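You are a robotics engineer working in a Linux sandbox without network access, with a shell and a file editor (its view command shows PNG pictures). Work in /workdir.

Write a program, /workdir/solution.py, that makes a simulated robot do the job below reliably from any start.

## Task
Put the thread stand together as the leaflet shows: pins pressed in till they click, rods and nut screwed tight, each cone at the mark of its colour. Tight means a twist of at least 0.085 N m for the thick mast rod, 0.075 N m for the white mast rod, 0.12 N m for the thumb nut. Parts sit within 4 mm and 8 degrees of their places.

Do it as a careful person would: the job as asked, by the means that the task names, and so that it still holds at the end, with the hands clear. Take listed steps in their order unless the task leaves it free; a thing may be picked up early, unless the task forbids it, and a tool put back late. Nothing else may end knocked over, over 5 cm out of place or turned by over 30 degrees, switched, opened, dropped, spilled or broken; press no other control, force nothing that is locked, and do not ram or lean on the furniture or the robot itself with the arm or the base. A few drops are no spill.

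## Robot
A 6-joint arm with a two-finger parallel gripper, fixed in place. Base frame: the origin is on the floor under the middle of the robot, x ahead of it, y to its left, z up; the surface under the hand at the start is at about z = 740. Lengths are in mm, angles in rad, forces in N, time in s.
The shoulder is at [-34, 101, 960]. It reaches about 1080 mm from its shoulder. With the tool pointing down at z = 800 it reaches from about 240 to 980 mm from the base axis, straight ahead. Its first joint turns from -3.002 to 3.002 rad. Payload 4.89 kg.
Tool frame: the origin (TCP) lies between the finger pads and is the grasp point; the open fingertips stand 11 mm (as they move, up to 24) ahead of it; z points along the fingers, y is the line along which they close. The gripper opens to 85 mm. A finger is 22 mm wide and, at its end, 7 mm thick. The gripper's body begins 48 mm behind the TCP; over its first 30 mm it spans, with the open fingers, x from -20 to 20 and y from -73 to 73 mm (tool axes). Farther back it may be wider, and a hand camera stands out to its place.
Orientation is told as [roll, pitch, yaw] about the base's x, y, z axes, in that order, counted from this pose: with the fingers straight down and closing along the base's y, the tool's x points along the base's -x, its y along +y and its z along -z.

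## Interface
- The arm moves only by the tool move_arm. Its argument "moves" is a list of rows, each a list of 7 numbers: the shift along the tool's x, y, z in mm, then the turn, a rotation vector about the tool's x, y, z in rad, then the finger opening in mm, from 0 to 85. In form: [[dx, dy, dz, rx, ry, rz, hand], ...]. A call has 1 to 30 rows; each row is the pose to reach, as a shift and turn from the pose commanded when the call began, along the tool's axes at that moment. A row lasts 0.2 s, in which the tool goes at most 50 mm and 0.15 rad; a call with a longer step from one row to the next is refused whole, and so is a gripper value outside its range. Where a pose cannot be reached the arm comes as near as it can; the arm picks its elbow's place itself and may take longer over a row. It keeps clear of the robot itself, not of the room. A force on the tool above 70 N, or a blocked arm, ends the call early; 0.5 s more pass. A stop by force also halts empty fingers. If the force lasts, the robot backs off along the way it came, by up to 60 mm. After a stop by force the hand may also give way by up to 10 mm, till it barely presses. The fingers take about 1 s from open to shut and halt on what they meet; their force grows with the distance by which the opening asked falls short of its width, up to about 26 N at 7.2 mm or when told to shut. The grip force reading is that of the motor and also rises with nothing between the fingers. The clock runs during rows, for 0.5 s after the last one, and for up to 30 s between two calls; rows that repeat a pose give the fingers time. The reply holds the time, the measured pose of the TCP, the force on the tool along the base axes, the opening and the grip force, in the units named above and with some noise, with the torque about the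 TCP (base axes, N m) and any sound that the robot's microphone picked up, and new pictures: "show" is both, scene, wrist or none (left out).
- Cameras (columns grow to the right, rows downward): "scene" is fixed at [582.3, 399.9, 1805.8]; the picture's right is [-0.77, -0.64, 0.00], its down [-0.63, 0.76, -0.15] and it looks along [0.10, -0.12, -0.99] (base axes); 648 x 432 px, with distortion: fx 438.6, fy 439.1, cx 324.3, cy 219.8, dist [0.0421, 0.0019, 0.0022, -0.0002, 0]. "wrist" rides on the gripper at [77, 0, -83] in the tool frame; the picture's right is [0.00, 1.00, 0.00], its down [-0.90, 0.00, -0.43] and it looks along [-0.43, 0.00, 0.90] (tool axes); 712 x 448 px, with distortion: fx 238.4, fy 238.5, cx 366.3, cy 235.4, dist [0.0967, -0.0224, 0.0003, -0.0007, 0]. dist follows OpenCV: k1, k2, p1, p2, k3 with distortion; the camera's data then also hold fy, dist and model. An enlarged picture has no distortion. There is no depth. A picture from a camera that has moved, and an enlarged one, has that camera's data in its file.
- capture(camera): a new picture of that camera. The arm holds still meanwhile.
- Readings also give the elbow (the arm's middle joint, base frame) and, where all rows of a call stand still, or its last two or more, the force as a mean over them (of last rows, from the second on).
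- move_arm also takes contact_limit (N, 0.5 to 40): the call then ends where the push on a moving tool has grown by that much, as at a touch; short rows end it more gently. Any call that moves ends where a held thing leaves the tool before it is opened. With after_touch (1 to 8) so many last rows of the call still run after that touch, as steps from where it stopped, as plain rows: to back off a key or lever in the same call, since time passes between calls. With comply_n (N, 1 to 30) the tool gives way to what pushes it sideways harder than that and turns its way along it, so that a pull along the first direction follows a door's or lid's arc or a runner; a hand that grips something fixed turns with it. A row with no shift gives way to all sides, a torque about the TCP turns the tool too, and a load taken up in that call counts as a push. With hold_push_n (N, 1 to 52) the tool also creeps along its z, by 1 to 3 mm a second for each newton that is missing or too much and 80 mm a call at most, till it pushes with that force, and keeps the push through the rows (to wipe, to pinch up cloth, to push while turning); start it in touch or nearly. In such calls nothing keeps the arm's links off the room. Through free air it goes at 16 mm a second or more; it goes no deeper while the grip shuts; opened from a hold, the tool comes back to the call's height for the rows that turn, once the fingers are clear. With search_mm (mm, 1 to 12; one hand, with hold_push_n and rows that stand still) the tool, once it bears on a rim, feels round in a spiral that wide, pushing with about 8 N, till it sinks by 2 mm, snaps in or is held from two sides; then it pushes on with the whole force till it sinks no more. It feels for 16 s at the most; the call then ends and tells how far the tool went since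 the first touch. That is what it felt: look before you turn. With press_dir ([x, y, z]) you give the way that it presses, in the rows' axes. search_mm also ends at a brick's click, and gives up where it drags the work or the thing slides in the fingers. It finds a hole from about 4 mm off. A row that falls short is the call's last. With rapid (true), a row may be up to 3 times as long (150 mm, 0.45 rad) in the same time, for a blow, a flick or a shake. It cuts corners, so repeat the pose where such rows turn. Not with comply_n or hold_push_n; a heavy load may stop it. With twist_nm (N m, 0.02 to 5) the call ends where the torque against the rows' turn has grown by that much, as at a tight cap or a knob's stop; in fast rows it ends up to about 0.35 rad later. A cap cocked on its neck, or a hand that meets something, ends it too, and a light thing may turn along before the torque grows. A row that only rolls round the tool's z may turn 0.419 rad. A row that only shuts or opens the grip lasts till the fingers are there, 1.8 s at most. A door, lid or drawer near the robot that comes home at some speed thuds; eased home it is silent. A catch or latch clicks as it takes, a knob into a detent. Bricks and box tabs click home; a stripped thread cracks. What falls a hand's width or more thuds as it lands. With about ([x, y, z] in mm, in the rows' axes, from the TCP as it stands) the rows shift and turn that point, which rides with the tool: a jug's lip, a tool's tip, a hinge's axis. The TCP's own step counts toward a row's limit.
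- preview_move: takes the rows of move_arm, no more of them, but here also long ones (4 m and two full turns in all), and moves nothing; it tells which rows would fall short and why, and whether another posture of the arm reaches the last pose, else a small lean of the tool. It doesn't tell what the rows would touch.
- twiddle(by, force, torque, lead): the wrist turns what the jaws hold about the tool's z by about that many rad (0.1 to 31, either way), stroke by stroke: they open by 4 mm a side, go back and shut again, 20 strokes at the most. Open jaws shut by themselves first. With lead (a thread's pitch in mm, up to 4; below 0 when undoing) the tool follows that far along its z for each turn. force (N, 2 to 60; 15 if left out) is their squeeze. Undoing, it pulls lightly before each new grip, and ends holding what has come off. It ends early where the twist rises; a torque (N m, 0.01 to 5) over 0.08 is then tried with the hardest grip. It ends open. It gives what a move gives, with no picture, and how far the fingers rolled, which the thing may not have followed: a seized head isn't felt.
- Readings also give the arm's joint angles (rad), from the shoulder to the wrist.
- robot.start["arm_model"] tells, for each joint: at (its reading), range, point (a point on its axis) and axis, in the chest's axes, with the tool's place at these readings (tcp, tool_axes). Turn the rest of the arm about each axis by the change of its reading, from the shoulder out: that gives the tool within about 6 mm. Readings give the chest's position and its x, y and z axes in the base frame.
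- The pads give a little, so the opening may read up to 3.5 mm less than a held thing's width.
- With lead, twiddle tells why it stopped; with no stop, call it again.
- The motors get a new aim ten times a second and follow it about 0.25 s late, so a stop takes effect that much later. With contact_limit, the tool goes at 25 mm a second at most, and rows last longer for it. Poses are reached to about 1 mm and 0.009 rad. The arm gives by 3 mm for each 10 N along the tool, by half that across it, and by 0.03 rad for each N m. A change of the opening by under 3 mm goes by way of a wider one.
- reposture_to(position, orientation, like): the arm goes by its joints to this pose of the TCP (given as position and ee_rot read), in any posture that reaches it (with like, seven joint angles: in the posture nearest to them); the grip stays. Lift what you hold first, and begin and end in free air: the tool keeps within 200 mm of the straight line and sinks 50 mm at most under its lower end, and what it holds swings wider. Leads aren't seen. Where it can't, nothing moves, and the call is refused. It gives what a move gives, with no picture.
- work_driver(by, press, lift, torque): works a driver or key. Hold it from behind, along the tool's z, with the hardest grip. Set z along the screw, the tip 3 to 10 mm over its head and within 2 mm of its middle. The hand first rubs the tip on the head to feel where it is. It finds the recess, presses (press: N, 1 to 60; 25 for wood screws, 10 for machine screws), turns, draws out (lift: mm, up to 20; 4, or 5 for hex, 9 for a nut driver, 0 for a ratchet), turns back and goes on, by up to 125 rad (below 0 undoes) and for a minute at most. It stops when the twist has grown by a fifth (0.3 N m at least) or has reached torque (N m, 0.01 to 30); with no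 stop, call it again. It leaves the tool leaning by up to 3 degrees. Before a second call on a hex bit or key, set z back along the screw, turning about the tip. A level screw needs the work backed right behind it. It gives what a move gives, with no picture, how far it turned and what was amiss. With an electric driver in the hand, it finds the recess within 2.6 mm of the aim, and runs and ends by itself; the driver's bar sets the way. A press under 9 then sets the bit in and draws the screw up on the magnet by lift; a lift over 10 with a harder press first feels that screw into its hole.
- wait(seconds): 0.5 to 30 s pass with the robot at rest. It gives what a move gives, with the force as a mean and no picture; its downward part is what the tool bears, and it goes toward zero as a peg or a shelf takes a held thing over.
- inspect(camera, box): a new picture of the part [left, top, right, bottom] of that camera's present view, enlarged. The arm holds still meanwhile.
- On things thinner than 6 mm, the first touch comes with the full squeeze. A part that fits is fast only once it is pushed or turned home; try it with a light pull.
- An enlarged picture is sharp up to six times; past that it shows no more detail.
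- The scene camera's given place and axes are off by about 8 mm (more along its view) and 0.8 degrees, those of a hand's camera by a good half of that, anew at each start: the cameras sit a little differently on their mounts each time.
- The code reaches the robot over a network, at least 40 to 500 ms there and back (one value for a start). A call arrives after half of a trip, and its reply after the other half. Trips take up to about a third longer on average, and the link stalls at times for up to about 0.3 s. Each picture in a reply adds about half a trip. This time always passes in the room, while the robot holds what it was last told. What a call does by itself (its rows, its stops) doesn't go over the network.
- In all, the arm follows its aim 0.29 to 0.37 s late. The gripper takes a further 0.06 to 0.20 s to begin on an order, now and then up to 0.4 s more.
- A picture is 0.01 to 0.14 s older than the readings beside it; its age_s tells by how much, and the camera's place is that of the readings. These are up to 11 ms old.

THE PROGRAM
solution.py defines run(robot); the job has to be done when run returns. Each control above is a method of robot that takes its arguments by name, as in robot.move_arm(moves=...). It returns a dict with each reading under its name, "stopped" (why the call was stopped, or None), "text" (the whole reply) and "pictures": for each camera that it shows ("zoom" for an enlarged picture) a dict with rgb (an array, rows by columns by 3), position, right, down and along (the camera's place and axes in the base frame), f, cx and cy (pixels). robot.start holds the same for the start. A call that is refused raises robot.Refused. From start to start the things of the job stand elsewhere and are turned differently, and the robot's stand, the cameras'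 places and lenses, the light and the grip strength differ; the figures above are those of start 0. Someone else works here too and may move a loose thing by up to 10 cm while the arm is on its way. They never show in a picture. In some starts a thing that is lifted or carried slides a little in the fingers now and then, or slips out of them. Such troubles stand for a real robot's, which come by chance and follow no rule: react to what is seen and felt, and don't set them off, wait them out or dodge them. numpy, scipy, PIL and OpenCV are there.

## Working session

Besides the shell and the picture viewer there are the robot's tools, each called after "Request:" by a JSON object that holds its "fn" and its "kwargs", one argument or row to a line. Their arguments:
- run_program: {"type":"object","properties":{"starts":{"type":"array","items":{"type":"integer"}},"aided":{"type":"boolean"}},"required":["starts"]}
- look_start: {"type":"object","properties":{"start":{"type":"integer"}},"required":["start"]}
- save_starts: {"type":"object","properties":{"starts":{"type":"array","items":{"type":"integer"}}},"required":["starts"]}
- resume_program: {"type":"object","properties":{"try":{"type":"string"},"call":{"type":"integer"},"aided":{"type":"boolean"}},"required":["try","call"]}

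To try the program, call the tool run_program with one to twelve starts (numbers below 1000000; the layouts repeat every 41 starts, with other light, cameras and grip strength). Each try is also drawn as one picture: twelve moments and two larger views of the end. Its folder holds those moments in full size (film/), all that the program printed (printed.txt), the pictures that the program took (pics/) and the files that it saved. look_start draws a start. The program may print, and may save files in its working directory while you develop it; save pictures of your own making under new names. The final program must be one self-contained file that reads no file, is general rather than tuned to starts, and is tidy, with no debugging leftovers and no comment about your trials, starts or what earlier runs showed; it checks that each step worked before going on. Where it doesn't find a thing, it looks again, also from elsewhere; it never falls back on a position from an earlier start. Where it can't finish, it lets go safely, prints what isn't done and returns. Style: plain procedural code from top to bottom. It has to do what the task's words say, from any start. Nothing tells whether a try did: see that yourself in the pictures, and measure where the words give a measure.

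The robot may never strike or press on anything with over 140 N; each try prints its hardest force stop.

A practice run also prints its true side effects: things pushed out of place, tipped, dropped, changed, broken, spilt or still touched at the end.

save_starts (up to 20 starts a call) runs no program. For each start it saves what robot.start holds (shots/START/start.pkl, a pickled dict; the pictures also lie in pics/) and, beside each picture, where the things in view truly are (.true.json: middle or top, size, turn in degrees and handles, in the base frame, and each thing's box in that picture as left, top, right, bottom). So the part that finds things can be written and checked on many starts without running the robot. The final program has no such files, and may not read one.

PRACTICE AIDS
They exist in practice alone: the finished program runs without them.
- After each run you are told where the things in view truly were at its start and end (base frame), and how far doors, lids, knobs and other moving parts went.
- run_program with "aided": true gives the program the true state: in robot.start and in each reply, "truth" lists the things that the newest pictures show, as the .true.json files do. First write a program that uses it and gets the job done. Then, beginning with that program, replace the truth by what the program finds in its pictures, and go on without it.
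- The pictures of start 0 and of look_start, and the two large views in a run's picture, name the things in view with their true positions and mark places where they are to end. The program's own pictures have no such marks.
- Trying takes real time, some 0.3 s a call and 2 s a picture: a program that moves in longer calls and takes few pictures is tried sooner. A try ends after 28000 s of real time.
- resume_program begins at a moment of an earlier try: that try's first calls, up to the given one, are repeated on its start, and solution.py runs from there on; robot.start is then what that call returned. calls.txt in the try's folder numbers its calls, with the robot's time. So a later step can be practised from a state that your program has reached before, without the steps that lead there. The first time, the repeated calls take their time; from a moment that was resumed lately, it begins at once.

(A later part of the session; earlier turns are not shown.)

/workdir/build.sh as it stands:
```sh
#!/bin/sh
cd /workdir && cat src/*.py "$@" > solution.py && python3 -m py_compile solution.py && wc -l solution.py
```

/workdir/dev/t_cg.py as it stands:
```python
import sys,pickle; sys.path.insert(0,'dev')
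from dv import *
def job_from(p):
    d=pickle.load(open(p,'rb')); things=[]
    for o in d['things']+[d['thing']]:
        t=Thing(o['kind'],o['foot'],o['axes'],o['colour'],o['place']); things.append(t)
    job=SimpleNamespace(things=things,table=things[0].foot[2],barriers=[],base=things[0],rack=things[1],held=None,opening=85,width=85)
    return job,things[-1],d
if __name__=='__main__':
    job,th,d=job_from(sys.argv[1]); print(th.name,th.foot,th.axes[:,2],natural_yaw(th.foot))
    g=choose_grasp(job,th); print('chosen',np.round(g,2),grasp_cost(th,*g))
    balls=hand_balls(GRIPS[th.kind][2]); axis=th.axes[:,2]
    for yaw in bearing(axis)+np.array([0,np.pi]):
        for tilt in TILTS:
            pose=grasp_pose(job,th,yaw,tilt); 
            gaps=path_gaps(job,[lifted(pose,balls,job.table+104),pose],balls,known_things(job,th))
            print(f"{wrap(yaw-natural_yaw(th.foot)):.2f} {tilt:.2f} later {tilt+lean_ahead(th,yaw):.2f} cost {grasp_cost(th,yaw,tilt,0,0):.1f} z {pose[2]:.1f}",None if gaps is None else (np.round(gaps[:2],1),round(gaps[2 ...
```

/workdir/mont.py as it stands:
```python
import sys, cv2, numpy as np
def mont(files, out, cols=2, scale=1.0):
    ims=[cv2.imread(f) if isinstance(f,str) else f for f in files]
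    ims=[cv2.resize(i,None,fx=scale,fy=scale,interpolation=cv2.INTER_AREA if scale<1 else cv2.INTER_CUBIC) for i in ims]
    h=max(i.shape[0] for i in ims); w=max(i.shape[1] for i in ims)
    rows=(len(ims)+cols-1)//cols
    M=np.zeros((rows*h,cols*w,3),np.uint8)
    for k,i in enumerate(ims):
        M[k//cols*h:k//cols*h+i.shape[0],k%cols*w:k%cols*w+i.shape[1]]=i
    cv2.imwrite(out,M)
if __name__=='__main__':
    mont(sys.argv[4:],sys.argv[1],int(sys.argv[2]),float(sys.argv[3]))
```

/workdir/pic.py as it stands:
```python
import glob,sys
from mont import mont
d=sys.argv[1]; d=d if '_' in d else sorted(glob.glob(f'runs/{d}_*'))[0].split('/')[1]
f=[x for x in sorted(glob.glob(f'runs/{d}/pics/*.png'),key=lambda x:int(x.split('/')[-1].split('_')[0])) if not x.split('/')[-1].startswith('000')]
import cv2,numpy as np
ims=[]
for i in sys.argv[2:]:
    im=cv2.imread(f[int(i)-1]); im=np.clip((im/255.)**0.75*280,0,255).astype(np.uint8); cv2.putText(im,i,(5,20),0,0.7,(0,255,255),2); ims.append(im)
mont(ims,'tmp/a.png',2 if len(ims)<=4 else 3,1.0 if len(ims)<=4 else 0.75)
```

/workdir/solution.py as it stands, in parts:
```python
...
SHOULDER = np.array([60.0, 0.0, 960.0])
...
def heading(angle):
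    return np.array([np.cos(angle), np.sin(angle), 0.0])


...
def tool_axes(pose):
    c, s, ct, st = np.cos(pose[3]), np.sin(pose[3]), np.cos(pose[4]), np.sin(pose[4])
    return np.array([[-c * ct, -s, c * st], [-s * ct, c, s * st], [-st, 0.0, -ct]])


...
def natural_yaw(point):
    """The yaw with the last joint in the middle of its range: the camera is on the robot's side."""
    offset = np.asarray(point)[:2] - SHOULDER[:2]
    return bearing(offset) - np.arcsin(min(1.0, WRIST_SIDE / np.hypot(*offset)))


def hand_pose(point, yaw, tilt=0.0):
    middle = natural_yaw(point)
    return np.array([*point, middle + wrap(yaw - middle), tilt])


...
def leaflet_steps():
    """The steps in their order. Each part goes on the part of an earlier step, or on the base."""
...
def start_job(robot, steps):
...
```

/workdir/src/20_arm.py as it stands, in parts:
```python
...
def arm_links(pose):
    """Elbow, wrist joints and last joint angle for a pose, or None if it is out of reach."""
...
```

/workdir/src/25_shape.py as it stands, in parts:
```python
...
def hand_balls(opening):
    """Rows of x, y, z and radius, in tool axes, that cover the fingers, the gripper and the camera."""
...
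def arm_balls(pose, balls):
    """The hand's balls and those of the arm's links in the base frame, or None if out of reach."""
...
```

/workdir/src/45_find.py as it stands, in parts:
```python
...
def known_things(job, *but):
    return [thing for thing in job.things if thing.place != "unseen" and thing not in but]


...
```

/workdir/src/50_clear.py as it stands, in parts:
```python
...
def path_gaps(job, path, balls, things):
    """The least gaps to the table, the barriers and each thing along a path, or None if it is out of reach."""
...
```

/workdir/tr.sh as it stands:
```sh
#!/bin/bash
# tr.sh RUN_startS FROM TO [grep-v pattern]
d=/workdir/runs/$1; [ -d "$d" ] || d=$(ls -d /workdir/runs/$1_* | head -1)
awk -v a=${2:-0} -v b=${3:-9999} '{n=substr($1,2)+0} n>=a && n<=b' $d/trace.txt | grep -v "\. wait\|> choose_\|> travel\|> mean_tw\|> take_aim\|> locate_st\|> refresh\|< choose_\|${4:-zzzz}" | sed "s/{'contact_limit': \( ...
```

```bash
cd /workdir && ./tr.sh 022_start13 94 135 | cut -c1-170; echo; ./tr.sh 022_start9 310 334
```

```text
[94] m 17 L6 p=[598.0 351.4 875.9] F=[0.3 -0.2 0.8] w=31.5 
[94] ! seat_part the thick rod has to be gripped anew
[94] ! do_step the thick rod has to be gripped anew
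[94] > do_step thick rod
[94] > pick_up <thick rod loose [579.1 347. 739.9] lean0.2>
[95] m 1 p=[598.0 351.4 875.9] F=[-0.13 0.05 0.02] w=37.5 
[96] m 12 p=[578.8 346.6 876.0] F=[-0.2 -0.6 0.1] w=37.5 
[97] confirm pic 42 <thick rod loose [579.3 346.9 739.9] lean0.2> q=0.82 moved=[ 0.2 -0.1 0. ] true-est=[-0.3 -0.1 -0.4] ttilt=0
[97] confirm pic 42 <pin loose [642.3 237.5 744.9] lean0.0> q=0.72 moved=[-0.1 0.6 0. ] true-est=[-0.3 0.5 0.1] ttilt=0
[97] confirm pic 42 <pin loose [683.9 220.9 744.9] lean0.0> q=0.76 moved=[-0.4 0.2 0. ] true-est=[0.1 0.1 0.1] ttilt=0
[97] confirm pic 42 <holder loose [566.2 493.1 739.9] lean0.0> q=0.85 moved=[-0.3 -0. 0. ] true-est=[-0.2 -0.1 0.1] ttilt=0
[98] confirm pic 43 <thick rod loose [579.2 346.6 739.9] lean0.2> q=0.99 moved=[-0.2 -0.3 0. ] true-est=[-0.1 0.2 -0.4] ttilt=0
[98] confirm pic 43 <thick rod loose [579.2 346.6 739.9] lean0.2> q=0.99 moved=[-0. 0. 0.] true-est=[-0.1 0.2 -0.4] ttilt=0
[99] m 15 L4 p=[578.4 347.6 807.0] F=[-0.5 0.7 -0.2] w=37.5 
[100] m 1 p=[578.4 347.5 807.0] F=[-0.1 -0.01 0.33] w=18.0 
[101] m 6 L6 p=[578.2 348.1 831.8] F=[0.6 0.4 -0.8] w=18.0 
[101] > seat_part thick rod
[102] m 19 L6 p=[578.9 346.4 919.7] F=[0.6 -0.1 0.0] w=18.0 
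[103] m 13 p=[755.8 379.2 919.1] F=[-0.4 -0.1 -1.3] w=18.0 
[104] m 8 L6 p=[755.1 379.0 885.7] F=[-0.2 -0.4 -1.0] w=18.0 
[105] confirm pic 44 <base done [755. 379.1 739.9] lean0.0> q=0.97 moved=[-0. 0. 0.] true-est=[-1. -0.1 0.1] ttilt=0
[106] INHAND pic 45 thick rod q0 0.97 q 0.97 moved [ 0.7 -0.7 -0. ] lean 0.2 true-est [-0.3 0.8 0.1] tilt 0
[106] > feel_into_place thick rod
[106] > gauge_grip [755. 379.1 767.9] 1.551
[106] > touch_down [749. 379.2 767.9] 1.551 14
[107] m 11 L4 p=[747.8 380.2 838.6] F=[1.7 0.2 -0.3] w=18.0 
[108] m 19 L3 p=[749.3 380.0 835.0] F=[0.4 -0.5 0.5] w=18.0 TOUCH r6
[108] < touch_down -0.024 3s
[109] m 3 p=[750.2 380.2 840.0] F=[-0.1 -0.8 0.1] w=18.0 
[110] m 3 L6 p=[754.2 380.0 847.1] F=[-0.2 -0.8 -0.9] w=18.0 
[110] < gauge_grip True 5s
[110] > touch_down [755. 379.1 767.9] 1.551 10.500
[111] m 2 p=[755.2 379.3 849.7] F=[-0.6 1.2 -0.2] w=18.0 
[112] m 2 p=[754.8 380.1 849.5] F=[0.6 -0.6 0.1] w=18.0 
[113] m 14 L3 p=[754.8 378.3 838.0] F=[0.5 -0.1 -1.1] w=18.0 
[114] m 14 L3 p=[755.0 379.9 832.8] F=[-0.8 -0.2 -0.6] w=18.0 TOUCH r9
[114] < touch_down 2.199 6s
[114] > follow_chamfer 764.380
[116] m 3 p=[754.4 380.1 832.0] F=[-0.4 -1.2 -0.2] w=18.0 
[118] m 3 p=[754.5 379.1 829.3] F=[-2.7 -0.1 -1.1] w=18.0 
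[118] > start_thread thick rod
[120] m 2 p=[754.5 379.2 829.3] F=[-3.7 -3.5 0.3] w=18.0 
[121] m 8 p=[754.3 379.2 829.1] F=[-3.8 -1.7 0.2] w=18.0 
[123] m 2 p=[754.3 379.1 829.1] F=[-1.3 2.1 -0.3] w=18.0 
[124] m 8 p=[754.1 379.2 829.0] F=[3.5 4.4 -3.5] w=18.0 
[126] m 2 p=[754.1 379.3 829.0] F=[-0.5 0.5 -2.4] w=18.0 
[127] m 8 p=[754.2 379.4 828.8] F=[-0.3 2.4 -1.2] w=18.0 
[129] m 2 p=[754.2 379.4 828.8] F=[-0.7 3.0 0.0] w=18.0 
[130] m 8 p=[754.3 379.7 828.8] F=[0.0 0.0 2.4] w=18.0 
[130] > holds_against_pull
[132] m 2 p=[754.4 379.6 828.8] F=[-0.2 3.6 -2.5] w=18.0 
[133] m 5 p=[754.3 379.6 828.8] F=[3.4 4.41 -3.67] w=18.0 
[134] m 4 p=[754.2 379.6 828.8] F=[4.54 2.4 -5.69] w=18.0 
[135] m 4 p=[754.2 379.6 828.8] F=[4.0 2.5 -2.7] w=18.0 
[135] < holds_against_pull True 6s
[135] < start_thread True 20s
[135] < feel_into_place True 34s
[135] > let_go seated

[310] m 3 p=[688.5 326.0 822.9] F=[-0.2 -0.3 -0.6] w=7.8 
[311] m 3 L6 p=[690.1 321.2 830.9] F=[0.3 -0.8 -0.4] w=7.8 
[311] < gauge_grip True 7s
[311] > touch_down [693.5 322. 755.8] 0.322 9.100
[312] m 2 p=[690.8 320.7 834.0] F=[1.0 0.0 -0.5] w=7.8 
[313] m 2 p=[690.8 320.8 833.9] F=[-0.7 0.7 0.2] w=7.8 
[314] m 14 L3 p=[691.3 321.1 820.4] F=[0.0 -0.3 0.3] w=7.8 
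[315] m 13 L3 p=[690.6 320.8 817.4] F=[0.7 0.4 -1.1] w=7.8 TOUCH r6
[315] < touch_down 1.400 5s
[315] > follow_chamfer 753.723
[317] m 3 p=[690.8 321.1 816.9] F=[-1.1 -2.4 1.1] w=7.8 
[319] m 3 p=[690.6 321.0 815.8] F=[-0.9 -0.8 1.6] w=7.8 
[319] > press_held_pin pin
[321] m 20 p=[691.0 320.7 807.8] F=[-0.96 0.7 12.47] w=7.8 ['heard: snap']
[321] > holds_against_pull
[323] m 5 p=[691.0 320.7 807.8] F=[1.1 1.3 4.5] w=7.8 
[324] m 5 p=[690.8 320.8 807.8] F=[3.57 0.79 2.22] w=7.8 
[325] m 4 p=[690.9 320.7 807.8] F=[2.35 2.04 0.43] w=7.8 
[326] m 4 p=[690.8 321.0 807.8] F=[3.18 -0.4 -1.62] w=7.8 
[327] m 4 p=[690.3 320.5 807.6] F=[4.81 0.81 -3.91] w=7.8 
[327] < holds_against_pull False 7s
[327] < press_held_pin False 12s
[327] < feel_into_place False 27s
[328] m 14 L6 p=[689.5 321.7 807.4] F=[1.4 1.0 -4.7] w=7.8 TOUCH r3
[329] m 14 L6 p=[690.0 321.3 807.4] F=[0.5 1.7 -3.3] w=7.8 TOUCH r3
[330] m 14 L6 p=[690.4 321.6 807.1] F=[1.1 -0.3 -3.0] w=7.8 TOUCH r3
[330] ! seat_part the hand met something on its way
[330] ! do_step the hand met something on its way
[330] > do_step pin
[330] > seat_part pin
[331] m 23 L6 p=[690.1 321.7 806.9] F=[1.5 -0.1 -3.3] w=7.8 TOUCH r3
[332] m 23 L6 p=[689.8 321.5 806.7] F=[-0.9 0.7 -0.7] w=7.8 TOUCH r2
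[333] m 23 L6 p=[690.1 321.0 806.6] F=[0.2 0.6 -0.9] w=7.8 TOUCH r2
[333] ! travel the hand met something on its way
[333] ! seat_part the hand met something on its way
[333] ! do_step the hand met something on its way
[333] > do_step pin
[333] > seat_part pin
[334] m 23 L6 p=[689.8 321.1 806.6] F=[0.4 0.8 -2.0] w=7.8 TOUCH r2
```

```bash
cd /workdir && awk '{n=substr($1,2)+0} n>=136 && n<=230' runs/022_start13/trace.txt | grep -v "wait\|> mean" | cut -c1-170 | sed 's/  */ /g' | head -50; for s in 8 11 12; do python3 summ.py 022 start$s -t | grep -o "^ *[0-9]* [a-z ]*:\| T[-0-9.]*" | tr -d '\n' | sed 's/ *[0-9]* [a-z ]*: *\([0-9]\)/ \1/g'; echo; done
```

```text
[136] . move 1 t=255.7 p=[754.3, 379.6, 828.8] F=[0.07, 0.18, -0.05] Tz=-0.04 w=32.1 
[137] . move 16 {'contact_limit': 6} t=259.6 p=[754.2, 379.4, 903.2] F=[-0.2, 0.0, 0.0] Tz=0.01 w=32.1 
[137] < seat_part None 47s
[137] > screw_tight thick rod
[137] > come_over <thick rod seated [755. 379.1 762.9] lean0.0> 1.529
[138] . move 1 t=260.7 p=[754.2, 379.4, 903.2] F=[0.15, 0.06, -0.12] Tz=-0.01 w=38.0 
[138] > travel [755. 379.1 898.6]/1.53/0.00
[139] . move 17 t=264.9 p=[754.2, 379.4, 901.2] F=[0.3, 0.5, -0.2] Tz=0.02 w=38.0 
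[140] . move 17 t=269.0 p=[755.8, 379.0, 898.9] F=[-0.7, 0.5, -0.9] Tz=-0.02 w=38.0 
[141] confirm pic 46 <thick rod seated [755. 378.5 762.9] lean0.0> q=0.94 moved=[ 0.1 -0.5 0. ] true-est=[-1. 0.5 -1.4] ttilt=0 tyaw=98.0
[142] . move 15 {'contact_limit': 4} t=272.9 p=[755.5, 378.7, 830.4] F=[0.7, 0.0, 0.0] Tz=0.02 w=37.3 
[143] . twid 0 {'by': 25, 'force': 25, 'torque': 0.08, 'lead': 1.0} t=340.3 p=[754.2, 379.2, 829.2] F=[0.03, 0.06, 0.02] Tz=-0.02 w=27.6 ['fingers rolled: 19.548', '
[144] . twid 0 {'by': 25, 'force': 25, 'torque': 0.08, 'lead': 1.0} t=411.1 p=[754.8, 379.3, 828.1] F=[-0.29, 0.0, 0.06] Tz=0.0 w=27.6 the twist at the wrist rose to 
[145] . move 1 t=412.4 p=[754.8, 379.3, 828.0] F=[-0.1, 0.01, -0.03] Tz=0.01 w=38.4 
[146] . move 12 t=415.5 p=[754.5, 378.6, 822.7] F=[-0.2, 0.1, -1.1] Tz=0.0 w=38.4 
[154] < mean_twist 0.004 4s
[155] . move 1 t=425.5 p=[754.1, 378.7, 822.8] F=[-0.82, 0.31, 0.53] Tz=0.03 w=17.8 
[156] . move 2 t=426.6 p=[754.1, 378.5, 822.8] F=[0.2, 0.3, 0.0] Tz=0.16 w=17.8 
[162] < mean_twist 0.107 5s
[163] . move 2 t=434.1 p=[754.1, 378.7, 822.7] F=[-4.5, 0.9, 2.4] Tz=0.13 w=17.8 
[164] . move 2 t=435.3 p=[754.0, 378.4, 822.7] F=[-4.2, 0.7, 2.5] Tz=0.14 w=17.8 
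[170] < mean_twist 0.062 4s
[171] . move 2 t=442.8 p=[753.9, 377.7, 822.7] F=[-5.1, -0.7, 2.3] Tz=0.06 w=18.0 
[172] . move 2 t=443.9 p=[753.9, 377.8, 822.6] F=[-8.1, 0.1, 3.6] Tz=0.1 w=18.0 
[173] . move 2 t=445.0 p=[754.0, 378.1, 822.5] F=[-8.2, -0.7, 0.2] Tz=0.13 w=17.1 
[174] . move 2 t=446.2 p=[753.9, 378.1, 822.5] F=[-6.6, -0.3, 1.0] Tz=0.14 w=17.1 
[180] < mean_twist 0.102 5s
[181] . move 2 t=453.6 p=[753.9, 378.2, 822.5] F=[-5.1, 1.2, 0.7] Tz=0.19 w=17.1 
[187] < mean_twist 0.130 6s
[188] . move 2 t=461.1 p=[753.9, 378.2, 822.5] F=[-3.3, 1.2, -0.3] Tz=0.16 w=17.7 
[194] < mean_twist 0.123 5s
[195] . move 2 t=468.6 p=[753.9, 378.7, 822.5] F=[-6.8, -0.7, 0.5] Tz=0.22 w=17.7 
[201] < mean_twist 0.112 5s
[202] . move 2 t=476.1 p=[753.8, 378.7, 822.4] F=[-6.7, -0.6, 0.9] Tz=0.22 w=17.7 
[208] < mean_twist 0.158 5s
[209] . move 2 t=483.6 p=[754.0, 378.9, 822.4] F=[-7.4, 0.2, 1.7] Tz=0.23 w=17.7 
[215] < mean_twist 0.180 5s
[216] . move 2 t=491.0 p=[754.1, 379.0, 822.4] F=[-6.3, 0.7, 0.7] Tz=0.2 w=17.8 
[222] < mean_twist 0.172 5s
[223] . move 2 t=498.5 p=[754.3, 379.1, 822.4] F=[-6.1, 0.0, -0.5] Tz=0.15 w=17.8 
[229] < mean_twist 0.173 5s
[230] . move 2 t=506.0 p=[754.2, 379.1, 822.4] F=[-3.6, 0.5, 1.0] Tz=0.2 w=17.8 
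   29 thick rod: T-0.01 T0.12 T0.17 T0.21 1 2 2 3 4 4 5 6 6 7 7 8 907 holder:
   26 thick rod: T0.00 T0.04 T0.19 T0.19 T0.24 3 3 4 4 4 4 516 white rod: T-0.02 T0.08 T0.08 T0.11 T0.09 T0.06 T0.04 T0.06 T0.15 T0.15 T0.15 T0.14 T0.12 T0.14 T0.13 T0.11 T0.10 T0.09 T0.06 T0.04 T0.04 T0.07 T0.14 T0.16   764 nut: T0.00 T0.03 T0.01 T0.06 T0.07 T0.09 T0.12 T0.12 T0.11 T0.12 T0.12 T0.15 T0.15 T0.16 T0.18 T0.12 T0.17 T0.18 T0.19 T0.20
   29 thick rod: T0.00 T0.08 T0.12 T0.20 1 2 2 2 3 3 4 5 5 5 6 6 6 7 7 7 7 8 8 8 8 9 9 962 white rod:
```

```bash
cd /workdir && grep "twid" runs/022_start13/trace.txt runs/022_start11/trace.txt runs/022_start8/trace.txt runs/021_start10/trace.txt | sed 's/{.*}//; s/  */ /g' | cut -c10-420; grep "confirm.*<base" runs/022_start13/trace.txt | cut -c1-150;  grep -i "UNCONF\|moved" runs/022_start13/trace.txt | awk '{n=substr($1,2)+0} n>360 && n<740' | cut -c1-150 | head -20;  grep "confirm.*<base" runs/022_start11/trace.txt | cut -c1-150 | tail -5
```

```text
start13/trace.txt:[143] . twid 0 t=340.3 p=[754.2, 379.2, 829.2] F=[0.03, 0.06, 0.02] Tz=-0.02 w=27.6 ['fingers rolled: 19.548', 'strokes: 7']
start13/trace.txt:[144] . twid 0 t=411.1 p=[754.8, 379.3, 828.1] F=[-0.29, 0.0, 0.06] Tz=0.0 w=27.6 the twist at the wrist rose to the torque asked for ['fingers rolled: 14.259', 'strokes: 7']
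start13/trace.txt:[376] . twid 0 t=685.1 p=[754.6, 379.5, 823.1] F=[-0.19, 0.02, 0.01] Tz=0.03 w=27.8 the twist at the wrist rose to the torque asked for ['fingers rolled: 0.0', 'strokes: 2']
start13/trace.txt:[599] . twid 0 t=946.0 p=[754.7, 379.5, 823.0] F=[-0.03, 0.02, 0.08] Tz=-0.03 w=27.7 the twist at the wrist rose to the torque asked for ['fingers rolled: 0.0', 'strokes: 2']
start11/trace.txt:[73] . twid 0 t=219.6 p=[368.2, 589.8, 827.8] F=[0.0, -0.09, 0.14] Tz=0.03 w=27.5 ['fingers rolled: 19.548', 'strokes: 7']
start11/trace.txt:[74] . twid 0 t=290.8 p=[368.1, 589.8, 826.0] F=[0.18, -0.03, 0.02] Tz=0.02 w=27.5 the twist at the wrist rose to the torque asked for ['fingers rolled: 14.748', 'strokes: 7']
start11/trace.txt:[557] . twid 0 t=1372.3 p=[368.1, 590.2, 905.3] F=[0.09, -0.27, -0.04] Tz=0.0 w=24.6 ['hardest press of base, trunk or arm so far: 68 N', 'stops so far: 1', 'fingers rolled: 19.548', 'strokes: 7']
start11/trace.txt:[558] . twid 0 t=1442.2 p=[367.8, 589.9, 904.5] F=[0.03, -0.03, -0.24] Tz=0.0 w=23.3 the twist at the wrist rose to the torque asked for ['hardest press of base, trunk or arm so far: 68 N', 'stops so far: 1', 'fingers rolled: 14.294', 'strokes: 7']
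start11/trace.txt:[808] . twid 0 t=1887.0 p=[368.6, 590.0, 959.7] F=[-0.15, -0.03, -0.24] Tz=0.02 w=39.9 ['hardest press of base, trunk or arm so far: 68 N', 'stops so far: 1', 'fingers rolled: 19.548', 'strokes: 7']
start11/trace.txt:[809] . twid 0 t=1958.5 p=[367.5, 589.7, 959.1] F=[0.14, -0.15, -0.16] Tz=0.01 w=39.7 the twist at the wrist rose to the torque asked for ['hardest press of base, trunk or arm so far: 68 N', 'stops so far: 1', 'fingers rolled: 14.294', 'strokes: 7']
start8/trace.txt:[74] . twid 0 t=216.2 p=[565.5, -234.6, 826.8] F=[-0.01, -0.12, 0.05] Tz=0.0 w=27.7 ['fingers rolled: 19.548', 'strokes: 7']
start8/trace.txt:[75] . twid 0 t=287.2 p=[565.4, -235.3, 823.8] F=[-0.19, 0.1, -0.04] Tz=0.0 w=27.3 the twist at the wrist rose to the torque asked for ['fingers rolled: 14.277', 'strokes: 7']
start10/trace.txt:[112] . twid 0 t=299.2 p=[674.6, 392.1, 825.6] F=[-0.04, 0.01, -0.01] Tz=0.0 w=26.1 ['fingers rolled: 19.548', 'strokes: 7']
start10/trace.txt:[113] . twid 0 t=369.0 p=[673.7, 392.1, 824.6] F=[0.03, -0.05, -0.08] Tz=0.01 w=27.5 the twist at the wrist rose to the torque asked for ['fingers rolled: 14.294', 'strokes: 7']
start10/trace.txt:[951] . twid 0 t=2302.0 p=[674.5, 391.7, 908.2] F=[-0.07, 0.04, 0.04] Tz=0.0 w=23.3 ['fingers rolled: 19.548', 'strokes: 7']
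start10/trace.txt:[952] . twid 0 t=2365.1 p=[674.8, 391.7, 906.7] F=[-0.06, -0.07, 0.11] Tz=-0.01 w=23.3 ['fingers rolled: 15.708', 'strokes: 6']
start10/trace.txt:[953] . twid 0 t=2388.9 p=[674.8, 391.7, 906.7] F=[-0.03, -0.08, 0.04] Tz=0.01 w=23.3 the twist at the wrist rose to the torque asked for ['fingers rolled: 1.065', 'strokes: 3']
start10/trace.txt:[1210] . twid 0 t=3000.3 p=[674.6, 391.6, 958.8] F=[-0.29, -0.07, 0.17] Tz=0.01 w=39.1 ['fingers rolled: 19.548', 'strokes: 7']
start10/trace.txt:[1211] . twid 0 t=3073.0 p=[674.7, 392.0, 956.7] F=[0.2, -0.16, -0.11] Tz=0.01 w=39.8 the twist at the wrist rose to the torque asked for ['fingers rolled: 14.294', 'strokes: 7']
[105]       confirm pic 44 <base done [755.  379.1 739.9] lean0.0> q=0.97 moved=[-0.  0.  0.] true-est=[-1.  -0.1  0.1] ttilt=0 tyaw=-103.0
[753]       confirm pic 71 <base done [755.2 379.2 739.9] lean0.0> q=0.88 moved=[0.3 0.1 0. ] true-est=[-0.2 -0.2  0.1] ttilt=0 tyaw=-103.0
[374]       confirm pic 47 <thick rod seated [755.3 379.5 755.9] lean0.0> q=0.91 moved=[0.3 0.9 0. ] true-est=[-0.3 -0.5  0.6] ttilt=0 tyaw=-56.0
[597]       confirm pic 48 <thick rod seated [755.4 379.1 755.9] lean0.0> q=0.93 moved=[ 0.1 -0.4  0. ] true-est=[-0.4 -0.1  0.6] ttilt=0 tyaw=-56.0
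[699]     confirm pic 49 <thick rod seated [755.6 379.  755.9] lean0.0> q=0.92 moved=[ 0.6 -0.1  0. ] true-est=[-0.6 -0.   0.6] ttilt=0 tyaw=-56.0
[702]       confirm pic 50 <pin loose [643.4 237.4 744.9] lean0.0> q=0.88 moved=[ 1.1 -0.1  0. ] true-est=[-1.4  0.6  0.1] ttilt=0 tyaw=-112.0
[702]       confirm pic 50 <ring loose [566.  112.3 739.9] lean0.0> q=0.72 moved=[ 1.2 -0.   0. ] true-est=[-1.   0.7  0.1] ttilt=0 tyaw=81.0
[702]       confirm pic 50 <nut loose [691.9 165.4 739.9] lean0.0> q=0.89 moved=[ 0.7 -0.   0. ] true-est=[-0.9  0.6  0.1] ttilt=0 tyaw=-111.0
[703]     confirm pic 51 <pin loose [643.  237.3 744.9] lean0.0> q=1.00 moved=[-0.5 -0.1  0. ] true-est=[-1.   0.7  0.1] ttilt=0 tyaw=-112.0
[703]     confirm pic 51 <pin loose [643.  237.3 744.9] lean0.0> q=1.00 moved=[0. 0. 0.] true-est=[-1.   0.7  0.1] ttilt=0 tyaw=-112.0
[447]       confirm pic 95 <base done [368.9 590.4 739.8] lean0.0> q=0.71 moved=[0.4 0.2 0. ] true-est=[-0.9 -0.4  0.2] ttilt=0 tyaw=-54.0
[526]       confirm pic 121 <base done [368.9 590.3 739.8] lean0.0> q=0.70 moved=[-0.  -0.1  0. ] true-est=[-0.9 -0.3  0.2] ttilt=0 tyaw=-54.0
[747]       confirm pic 129 <base done [369.  590.4 739.8] lean0.0> q=0.71 moved=[0.2 0.1 0. ] true-est=[-1.  -0.4  0.2] ttilt=0 tyaw=-54.0
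[777]       confirm pic 136 <base done [369.1 590.2 739.8] lean0.0> q=0.60 moved=[ 0.1 -0.2  0. ] true-est=[-1.1 -0.2  0.2] ttilt=0 tyaw=-54.0
[963]     confirm pic 141 <base done [368.9 590.4 739.8] lean0.0> q=0.63 moved=[-0.3  0.1  0. ] true-est=[-0.9 -0.4  0.2] ttilt=0 tyaw=-54.0
```

```bash
cd /workdir && grep -n "hardest press" runs/022_start11/trace.txt | head -1 | cut -c1-300; n=$(grep "hardest press" runs/022_start11/trace.txt | head -1 | sed 's/\[\([0-9]*\)\].*/\1/'); ./tr.sh 022_start11 $((n-8)) $((n+3)); grep -l "hardest press" runs/*/trace.txt
```

```text
781:[432]     . move 13 {'contact_limit': 4} t=1021.0 p=[192.0, 665.5, 785.3] F=[-1.0, 0.5, 0.1] Tz=0.01 w=68.4 stopped in row 13: the arm was blocked (forearm on something outside); the commanded pose is now the measured  ['the forearm leant on something, up to 69 N', 'hardest press of base, trunk 
[424] m 1 p=[192.4 670.7 832.6] F=[-0.05 -0.17 -0.06] w=68.4 
[425] m 7 L6 p=[191.3 669.8 863.6] F=[0.1 -0.4 0.2] w=68.4 
[426] m 16 p=[191.1 669.9 863.3] F=[0.2 -0.4 -0.7] w=68.4 
[427] m 15 p=[191.3 669.7 863.2] F=[-0.3 -0.5 -0.4] w=68.4 
[428] confirm pic 90 <blue cone loose [193.9 731.2 766. ] lean94.0> q=0.68 moved=[0.1 2.2 0. ] true-est=[-0.5 -1.8 -1. ] ttilt=94
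[429] confirm pic 91 <blue cone loose [193.9 730.9 766. ] lean94.0> q=0.73 moved=[-0. -0.3 0. ] true-est=[-0.4 -1.5 -1. ] ttilt=94
[429] confirm pic 91 <blue cone loose [193.9 730.9 766. ] lean94.0> q=0.73 moved=[-0. -0. 0.] true-est=[-0.4 -1.5 -1. ] ttilt=94
[430] m 9 p=[191.1 663.6 861.4] F=[0.4 -0.5 -0.5] w=68.4 
[431] m 9 L6 p=[191.6 664.4 825.5] F=[0.7 -0.6 0.8] w=68.4 
[432] m 13 L4 p=[192.0 665.5 785.3] F=[-1.0 0.5 0.1] w=68.4 stopped in row 13: the arm was blocked (forearm on something outside); the commanded pose 
[432] ! pick_up the fingers met something on their way to the blue cone
[432] ! do_step the fingers met something on their way to the blue cone
[432] > do_step blue cone
[432] > pick_up <blue cone loose [193.9 730.9 766. ] lean94.0>
[433] m 1 p=[192.0 665.5 785.4] F=[0.26 0.07 -0.12] w=68.4 ['hardest press of base trunk or arm so far: 68 N' 'stops so far: 1']
[434] m 17 L6 p=[191.3 665.3 861.4] F=[-0.4 -0.1 0.4] w=68.4 ['hardest press of base trunk or arm so far: 68 N' 'stops so far: 1']
[435] m 18 p=[191.5 664.9 868.4] F=[0.0 -0.6 0.1] w=68.4 ['hardest press of base trunk or arm so far: 68 N' 'stops so far: 1']
runs/022_start11/trace.txt
```

```bash
cd /workdir && awk '{n=substr($1,2)+0} n>=416 && n<=432' runs/022_start11/trace.txt | grep "travel\|choose_grasp" | cut -c1-150; ls runs/022_start11/exam* runs/022_start11/spots*; python3 pic.py 022_start11 90
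```

```text
[424]     > choose_grasp <blue cone loose [193.9 728.9 766. ] lean94.0>
[424]     < choose_grasp [-1.606 -1.050 0 0] 0s
[424]     > travel [191.8 669.6 863.1]/-1.61/-0.30
[429]     > choose_grasp <blue cone loose [193.9 730.9 766. ] lean94.0>
[429]     < choose_grasp [-1.606 -1.050 0 0] 0s
[429]     > travel [191.6 664.6 825.8]/-1.61/-1.05
runs/022_start11/exam082.pkl
runs/022_start11/exam111.pkl
runs/022_start11/spots079.png
runs/022_start11/spots108.png
```

View /workdir/runs/022_start11/film.png

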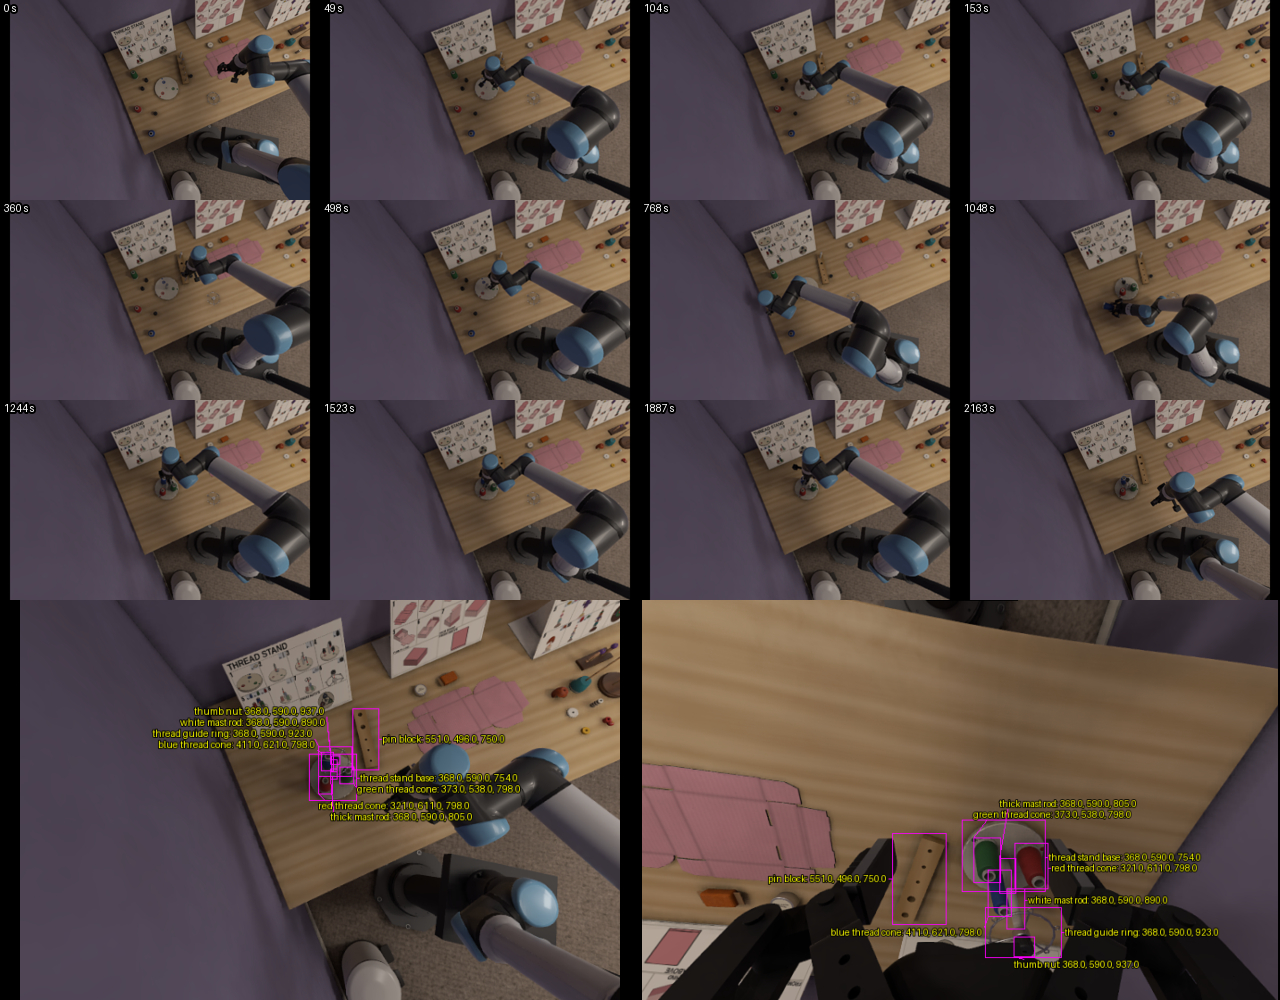

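```bash
cd /workdir && cat > dev/t_fore.py <<'E'
import sys; sys.path.insert(0,'dev')
from t_cg import *
job,th,d=job_from('runs/022_start11/exam082.pkl')
for z in (785.3,781):
    pose=np.array([192,665.5,z,-1.606,-1.05]); L=arm_links(pose); print({k:np.round(v,2) for k,v in vars(L).items()})
    print([(t.name,round(g)) for t,g in zip(known_things(job,th),path_gaps(job,[pose],hand_balls(68),known_things(job,th))[2:]) if g<150], path_gaps(job,[pose],hand_balls(68),[]))
    b=arm_balls(pose,hand_balls(68))[-23:]; print(b[:9])
E
python3 dev/t_fore.py; grep -h "^\[432\]" runs/022_start11/trace.txt | head -1 | cut -c100-500; python3 - <<'E'
import pickle,glob
f=sorted(glob.glob('/workdir/shots/*/start.pkl'))[0]; d=pickle.load(open(f,'rb')); print(d['arm_model'])
E
```

```text
{'elbow': array([ 240.78,  291.91, 1210.46]), 'forearm_end': array([269.51, 338.29, 822.28]), 'corner': array([155.59, 408.85, 822.28]), 'wrist': array([184.61, 455.71, 905.71]), 'roll': np.float64(2.86), 'stretch': np.float64(421.07)}
[('base', 47), ('thick rod', 104), ('pin', 58), ('pin', 127), ('pin', 148), ('holder', 141), ('holder', 122), ('holder', 54), ('red cone', 41), ('green cone', 109), ('ring', 64)] [ 24.43 932.  ]
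[[184.61 455.71 905.71  58.  ]
 [170.1  432.28 864.    58.  ]
 [155.59 408.85 822.28  58.  ]
 [155.59 408.85 822.28  58.  ]
 [212.55 373.57 822.28  58.  ]
 [269.51 338.29 822.28  58.  ]
 [269.51 338.29 822.28  52.  ]
 [265.41 331.67 877.73  52.  ]
 [261.3  325.04 933.19  52.  ]]
{'elbow': array([ 242.27,  294.31, 1206.55]), 'forearm_end': array([269.51, 338.29, 817.98]), 'corner': array([155.59, 408.85, 817.98]), 'wrist': array([184.61, 455.71, 901.41]), 'roll': np.float64(2.86), 'stretch': np.float64(422.5)}
[('base', 43), ('thick rod', 104), ('pin', 59), ('pin', 127), ('pin', 148), ('holder', 140), ('holder', 122), ('holder', 53), ('red cone', 40), ('green cone', 109), ('ring', 62)] [ 20.13 932.  ]
[[184.61 455.71 901.41  58.  ]
 [170.1  432.28 859.7   58.  ]
 [155.59 408.85 817.98  58.  ]
 [155.59 408.85 817.98  58.  ]
 [212.55 373.57 817.98  58.  ]
 [269.51 338.29 817.98  58.  ]
 [269.51 338.29 817.98  52.  ]
 [265.62 332.01 873.49  52.  ]
 [261.73 325.73 929.    52.  ]]
1 w=68.4 stopped in row 13: the arm was blocked (forearm on something outside); the commanded pose is now the measured  ['the forearm leant on something, up to 69 N', 'hardest press of base, trunk or arm so far: 68 N', 'stops so far: 1']
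{'at': [0.75084, 0.24312, 0.0, 1.63991, 1.88286, 1.57062, 0.75032], 'range': [[-2.96706, 2.96706], [-1.65806, 1.95477], [0.0, 0.0], [0.03491, 2.86234], [-1.15192, 4.76475], [-2.96706, 2.96706], [-3.05433, 3.05433]], 'point': [[60.0, 0.0, 0.0], [-34.2, 100.9, 0.0], [-34.2, 100.9, 0.0], [130.0, 74.9, 412.5], [402.7, 329.4, 292.1], [316.1, 422.3, 292.1], [389.1, 490.5, 192.1]], 'axis': [[0.0, 0.0, 1.0], [-0.6823, 0.7311, 0.0], [0.0, 0.0, 0.0], [-0.6823, 0.7311, 0.0], [0.6823, -0.7311, 0.0], [-0.7311, -0.6823, 0.0001], [-0.0003, 0.0001, -1.0]], 'slides': [False, False, False, False, False, False, False], 'tcp': [389.1, 490.5, 50.0], 'tool_axes': [[-1.0, -0.0006, 0.0003], [-0.0006, 1.0, 0.0001], [-0.0003, 0.0001, -1.0]]}
```

```bash
cd /workdir && ls runs/022_start11/film; grep -n "^43[0-3] " runs/022_start11/calls.txt; cat tmp/../runs/022_start11/trace.txt | grep "^\[43[12]\]" | cut -c1-200 | head -5
```

```text
00_0s.png
01_49s.png
02_104s.png
03_153s.png
04_360s.png
05_498s.png
06_768s.png
07_1048s.png
08_1244s.png
09_1523s.png
10_1887s.png
11_2163s.png
430:430 1014.0 s move_arm
431:431 1016.7 s move_arm
432:432 1021.0 s move_arm
433:433 1022.2 s move_arm
[431]       . move 9 {'contact_limit': 6} t=1016.7 p=[191.6, 664.4, 825.5] F=[0.7, -0.6, 0.8] Tz=-0.01 w=68.4  
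[432]     . move 13 {'contact_limit': 4} t=1021.0 p=[192.0, 665.5, 785.3] F=[-1.0, 0.5, 0.1] Tz=0.01 w=68.4 stopped in row 13: the arm was blocked (forearm on something outside); the commanded pose is
[432]   ! pick_up the fingers met something on their way to the blue cone
[432] ! do_step the fingers met something on their way to the blue cone
[432] > do_step blue cone
```

```bash
cd /workdir && python3 - <<'E'
import cv2,numpy as np
im=cv2.imread('runs/022_start11/film/07_1048s.png'); print(im.shape)
h,w=im.shape[:2]; im=im[int(.3*h):int(.9*h),int(.35*w):int(.95*w)]
cv2.imwrite('tmp/a.png',cv2.resize(np.clip((im/255.)**0.6*300,0,255).astype(np.uint8),None,fx=2.5,fy=2.5,interpolation=cv2.INTER_CUBIC))
E
```

```text
(400, 640, 3)
```

View /workdir/tmp/a.png

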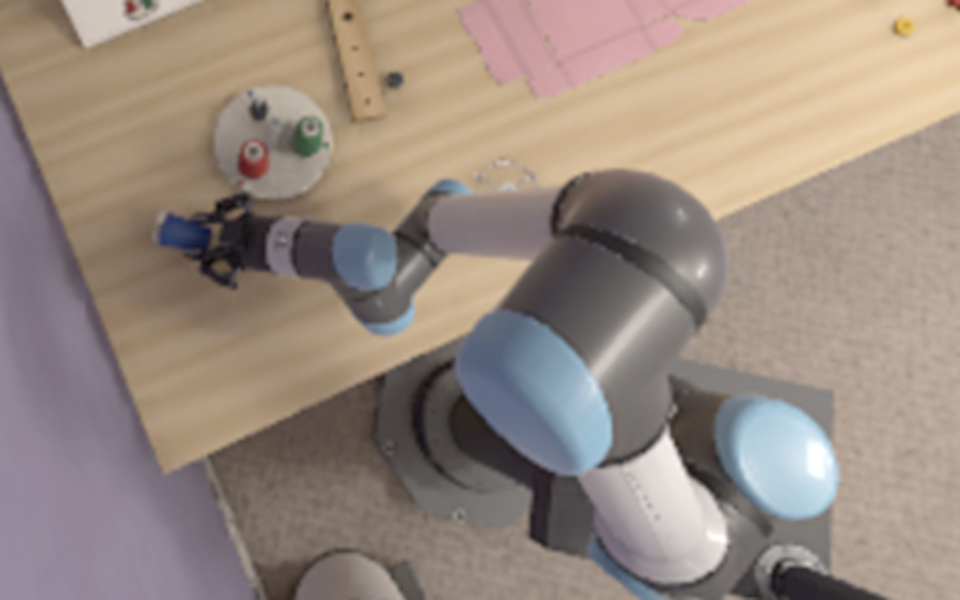

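```bash
cd /workdir && ./tr.sh 022_start7 184 203; grep "choose_grasp\|> travel" runs/022_start7/trace.txt | awk '{n=substr($1,2)+0} n>=184 && n<=198' | cut -c1-120; echo; ./tr.sh 022_start13 762 773
```

```text
[185] m 20 p=[413.4 246.0 869.5] F=[-0.3 0.2 0.4] w=84.8 
[187] m 20 p=[449.2 283.8 869.9] F=[-0.2 -0.2 0.3] w=84.8 
[188] < examine True 30s
[188] NOTE found(lean90 true-est=[ 0.2 -1. 1. ] ttilt=90 )
[188] < search None 44s
[188] > pick_up <pin loose [464. 282.1 742.8] lean89.7>
[189] m 1 p=[449.2 283.7 870.0] F=[-0.09 -0.12 -0.05] w=26.9 
[190] m 8 p=[429.7 239.6 869.8] F=[-0.1 -0.1 -0.4] w=26.9 
[191] UNCONFIRMED pic 49 <pin loose [464. 282.1 742.8] lean89.7> q=0.39 moved=[0. 0. 0.] true-est=[ 0.2 -1. 1. ] ttilt=90
[192] confirm pic 50 <pin loose [464.7 282.5 742.8] lean89.7> q=0.80 moved=[0.6 0.4 0. ] true-est=[-0.5 -1.3 1. ] ttilt=90
[192] confirm pic 50 <pin loose [464.7 282.5 742.8] lean89.7> q=0.80 moved=[ 0. -0. 0.] true-est=[-0.5 -1.3 1. ] ttilt=90
[192] confirm pic 50 <holder loose [481.3 356.7 739.5] lean0.0> q=0.74 moved=[-1.4 -2.4 0. ] true-est=[-0.3 -1.7 0.5] ttilt=0
[193] confirm pic 51 <pin loose [464.6 282.5 742.8] lean89.7> q=0.78 moved=[-0. 0.1 0. ] true-est=[-0.5 -1.4 1. ] ttilt=90
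[193] confirm pic 51 <pin loose [464.6 282.5 742.8] lean89.7> q=0.78 moved=[-0. -0. 0.] true-est=[-0.5 -1.4 1. ] ttilt=90
[194] m 9 p=[441.5 246.0 865.2] F=[0.5 -0.6 -0.3] w=26.9 
[195] m 18 L6 p=[438.7 243.6 846.8] F=[0.2 0.7 0.0] w=26.9 ["out of reach approached as far as the arm can: row 5 (row 5: the arm would meet the robot
[196] m 14 L6 p=[438.7 243.6 846.9] F=[0.7 -0.5 0.4] w=26.9 ["out of reach approached as far as the arm can: row 1 (row 1: the arm would meet the robo
[197] m 14 L6 p=[438.6 243.6 846.9] F=[0.6 1.3 0.4] w=26.9 ["out of reach approached as far as the arm can: row 1 (row 1: the arm would meet the robot
[198] m 14 L6 p=[438.7 243.6 846.9] F=[0.1 0.2 -0.1] w=26.9 ["out of reach approached as far as the arm can: row 1 (row 1: the arm would meet the robo
[198] ! travel the hand met something on its way
[198] ! pick_up the hand met something on its way
[198] ! do_step the hand met something on its way
[198] > do_step pin
[198] > pick_up <pin loose [464.6 282.5 742.8] lean89.7>
[199] m 1 p=[438.7 243.6 846.9] F=[-0.08 -0.26 -0.16] w=26.9 
[200] m 5 L6 p=[440.3 245.0 864.6] F=[-0.6 0.2 0.3] w=26.9 
[201] m 9 p=[429.4 240.3 869.3] F=[0.2 0.7 -0.1] w=26.9 
[202] UNCONFIRMED pic 52 <pin loose [464.6 282.5 742.8] lean89.7> q=0.36 moved=[0. 0. 0.] true-est=[-0.5 -1.4 1. ] ttilt=90
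[203] confirm pic 53 <pin loose [464.3 282.2 742.8] lean89.7> q=0.83 moved=[-0.3 -0.3 0. ] true-est=[-0.2 -1.1 1. ] ttilt=90
[203] confirm pic 53 <pin loose [464.3 282.2 742.8] lean89.7> q=0.82 moved=[0. 0. 0.] true-est=[-0.2 -1.1 1. ] ttilt=90
[203] confirm pic 53 <holder loose [481.1 356.4 739.5] lean0.0> q=0.74 moved=[-0.2 -0.3 0. ] true-est=[-0.1 -1.4 0.5] ttilt=0
[184]       > travel [413.3 246.2 869.5]/0.29/0.00
[186]       > travel [449.1 284.  869.5]/-1.81/0.00
[189]     > choose_grasp <pin loose [464.  282.1 742.8] lean89.7>
[189]     < choose_grasp [-2.258 -1.050 0 0] 0s
[189]     > travel [429.5 239.9 869.4]/-2.26/-0.30
[193]     > choose_grasp <pin loose [464.6 282.5 742.8] lean89.7>
[193]     < choose_grasp [-2.255 -1.050 0 0] 0s
[193]     > travel [425.8 234.9 784.5]/-2.26/-1.05

[762] m 13 L3 p=[740.6 431.2 816.2] F=[-0.7 1.4 0.4] w=8.0 TOUCH r8
[762] < touch_down 2.500 5s
[762] > follow_chamfer 753.780
[762] > press_held_pin pin
[764] m 20 p=[741.0 431.4 808.0] F=[-3.21 0.21 8.78] w=8.0 ['heard: snap']
[764] > holds_against_pull
[766] m 4 p=[740.7 431.2 807.9] F=[-0.9 3.5 5.7] w=8.0 
[767] m 5 p=[740.6 431.3 807.9] F=[-0.9 1.0 5.29] w=8.0 
[768] m 4 p=[740.2 431.2 807.9] F=[1.38 1.68 2.27] w=8.0 
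[769] m 4 p=[740.2 431.1 807.9] F=[1.87 1.85 1.91] w=8.0 
[770] m 4 p=[740.3 431.2 807.8] F=[0.74 0.6 0.33] w=8.0 
[770] < holds_against_pull False 6s
[770] < press_held_pin False 10s
[770] < feel_into_place False 20s
[771] m 14 L6 p=[740.1 431.2 807.6] F=[-1.1 -0.7 -2.5] w=8.0 TOUCH r3
[772] m 14 L6 p=[741.2 431.6 807.5] F=[-1.6 -0.5 -2.7] w=8.0 TOUCH r3
[773] m 14 L6 p=[741.2 431.9 807.4] F=[-1.6 -0.8 -1.8] w=8.0 TOUCH r3
[773] ! seat_part the hand met something on its way
[773] ! do_step the hand met something on its way
[773] > do_step pin
[773] > seat_part pin
```

```bash
cd /workdir && cp solution.py tmp/sol_022.py && ./build.sh >/dev/null && cat >> solution.py <<'E'

def run(robot):
    job = start_job(robot, leaflet_steps())
    import re
    for swing in (-1.2,-0.6, 0.0, 0.6,1.2):
      for tilt,rel in ((-1.05,np.pi-0.4),(1.0,0.0),(0.0,0.0)):
        line=[]
        for R in (330,380,430,480,530,580,630):
            pt=SHOULDER+R*heading(swing+0.3); poses=[]
            for z in range(1000,740,-20):
                p=hand_pose([*pt[:2],z],natural_yaw(pt)+rel,tilt)
                if arm_links(p) is not None: poses.append(p)
            if not poses: continue
            way=[np.array([*poses[0][:2],1010,poses[0][3],0])]
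            way=[job.pose+(way[0]-job.pose)*s for s in (.25,.5,.75,1)]+poses
            rows = [[*(job.aim_axes.T @ (pose[:3] - job.aim)),*Rotation.from_matrix(job.aim_axes.T @ tool_axes(pose)).as_rotvec(), 85] for pose in way]
            try: t=robot.preview_move(moves=np.round(rows,4).tolist())['text']
            except robot.Refused as e: line.append(f"{R}:refused"); continue
            bad=[int(x) for x in re.findall(r'row (\d+): the arm would meet',t)]
            if swing==0 and R==430 and tilt<0: print(t[:500])
            bad=[b for b in bad if b>4]
            if bad:
                L=arm_links(way[bad[0]-1]); d=L.forearm_end-SHOULDER
                line.append(f"{R}:out{np.hypot(*d[:2]):.0f},rise{d[2]:.0f}")
            else:
                L=arm_links(way[-1]); d=L.forearm_end-SHOULDER
                line.append(f"{R}:ok({np.hypot(*d[:2]):.0f},{d[2]:.0f})")
        print(swing,tilt,*line[:5])
E
python3 - <<'E'
import sys; sys.path.insert(0,'dev')
from dv import *
L=arm_links(np.array([438.7,243.6,846.9,-2.26,-1.05])); print(vars(L), L.forearm_end-SHOULDER)
E
```

```text
{'elbow': array([ 346.27,  -65.18, 1267.29]), 'forearm_end': array([198.66, -31.57, 905.7 ]), 'corner': array([228.41,  99.08, 905.7 ]), 'wrist': array([305.21,  81.6 , 967.31]), 'roll': np.float64(2.360722281151494), 'stretch': np.float64(152.22436026346813)} [138.66 -31.57 -54.3 ]
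```

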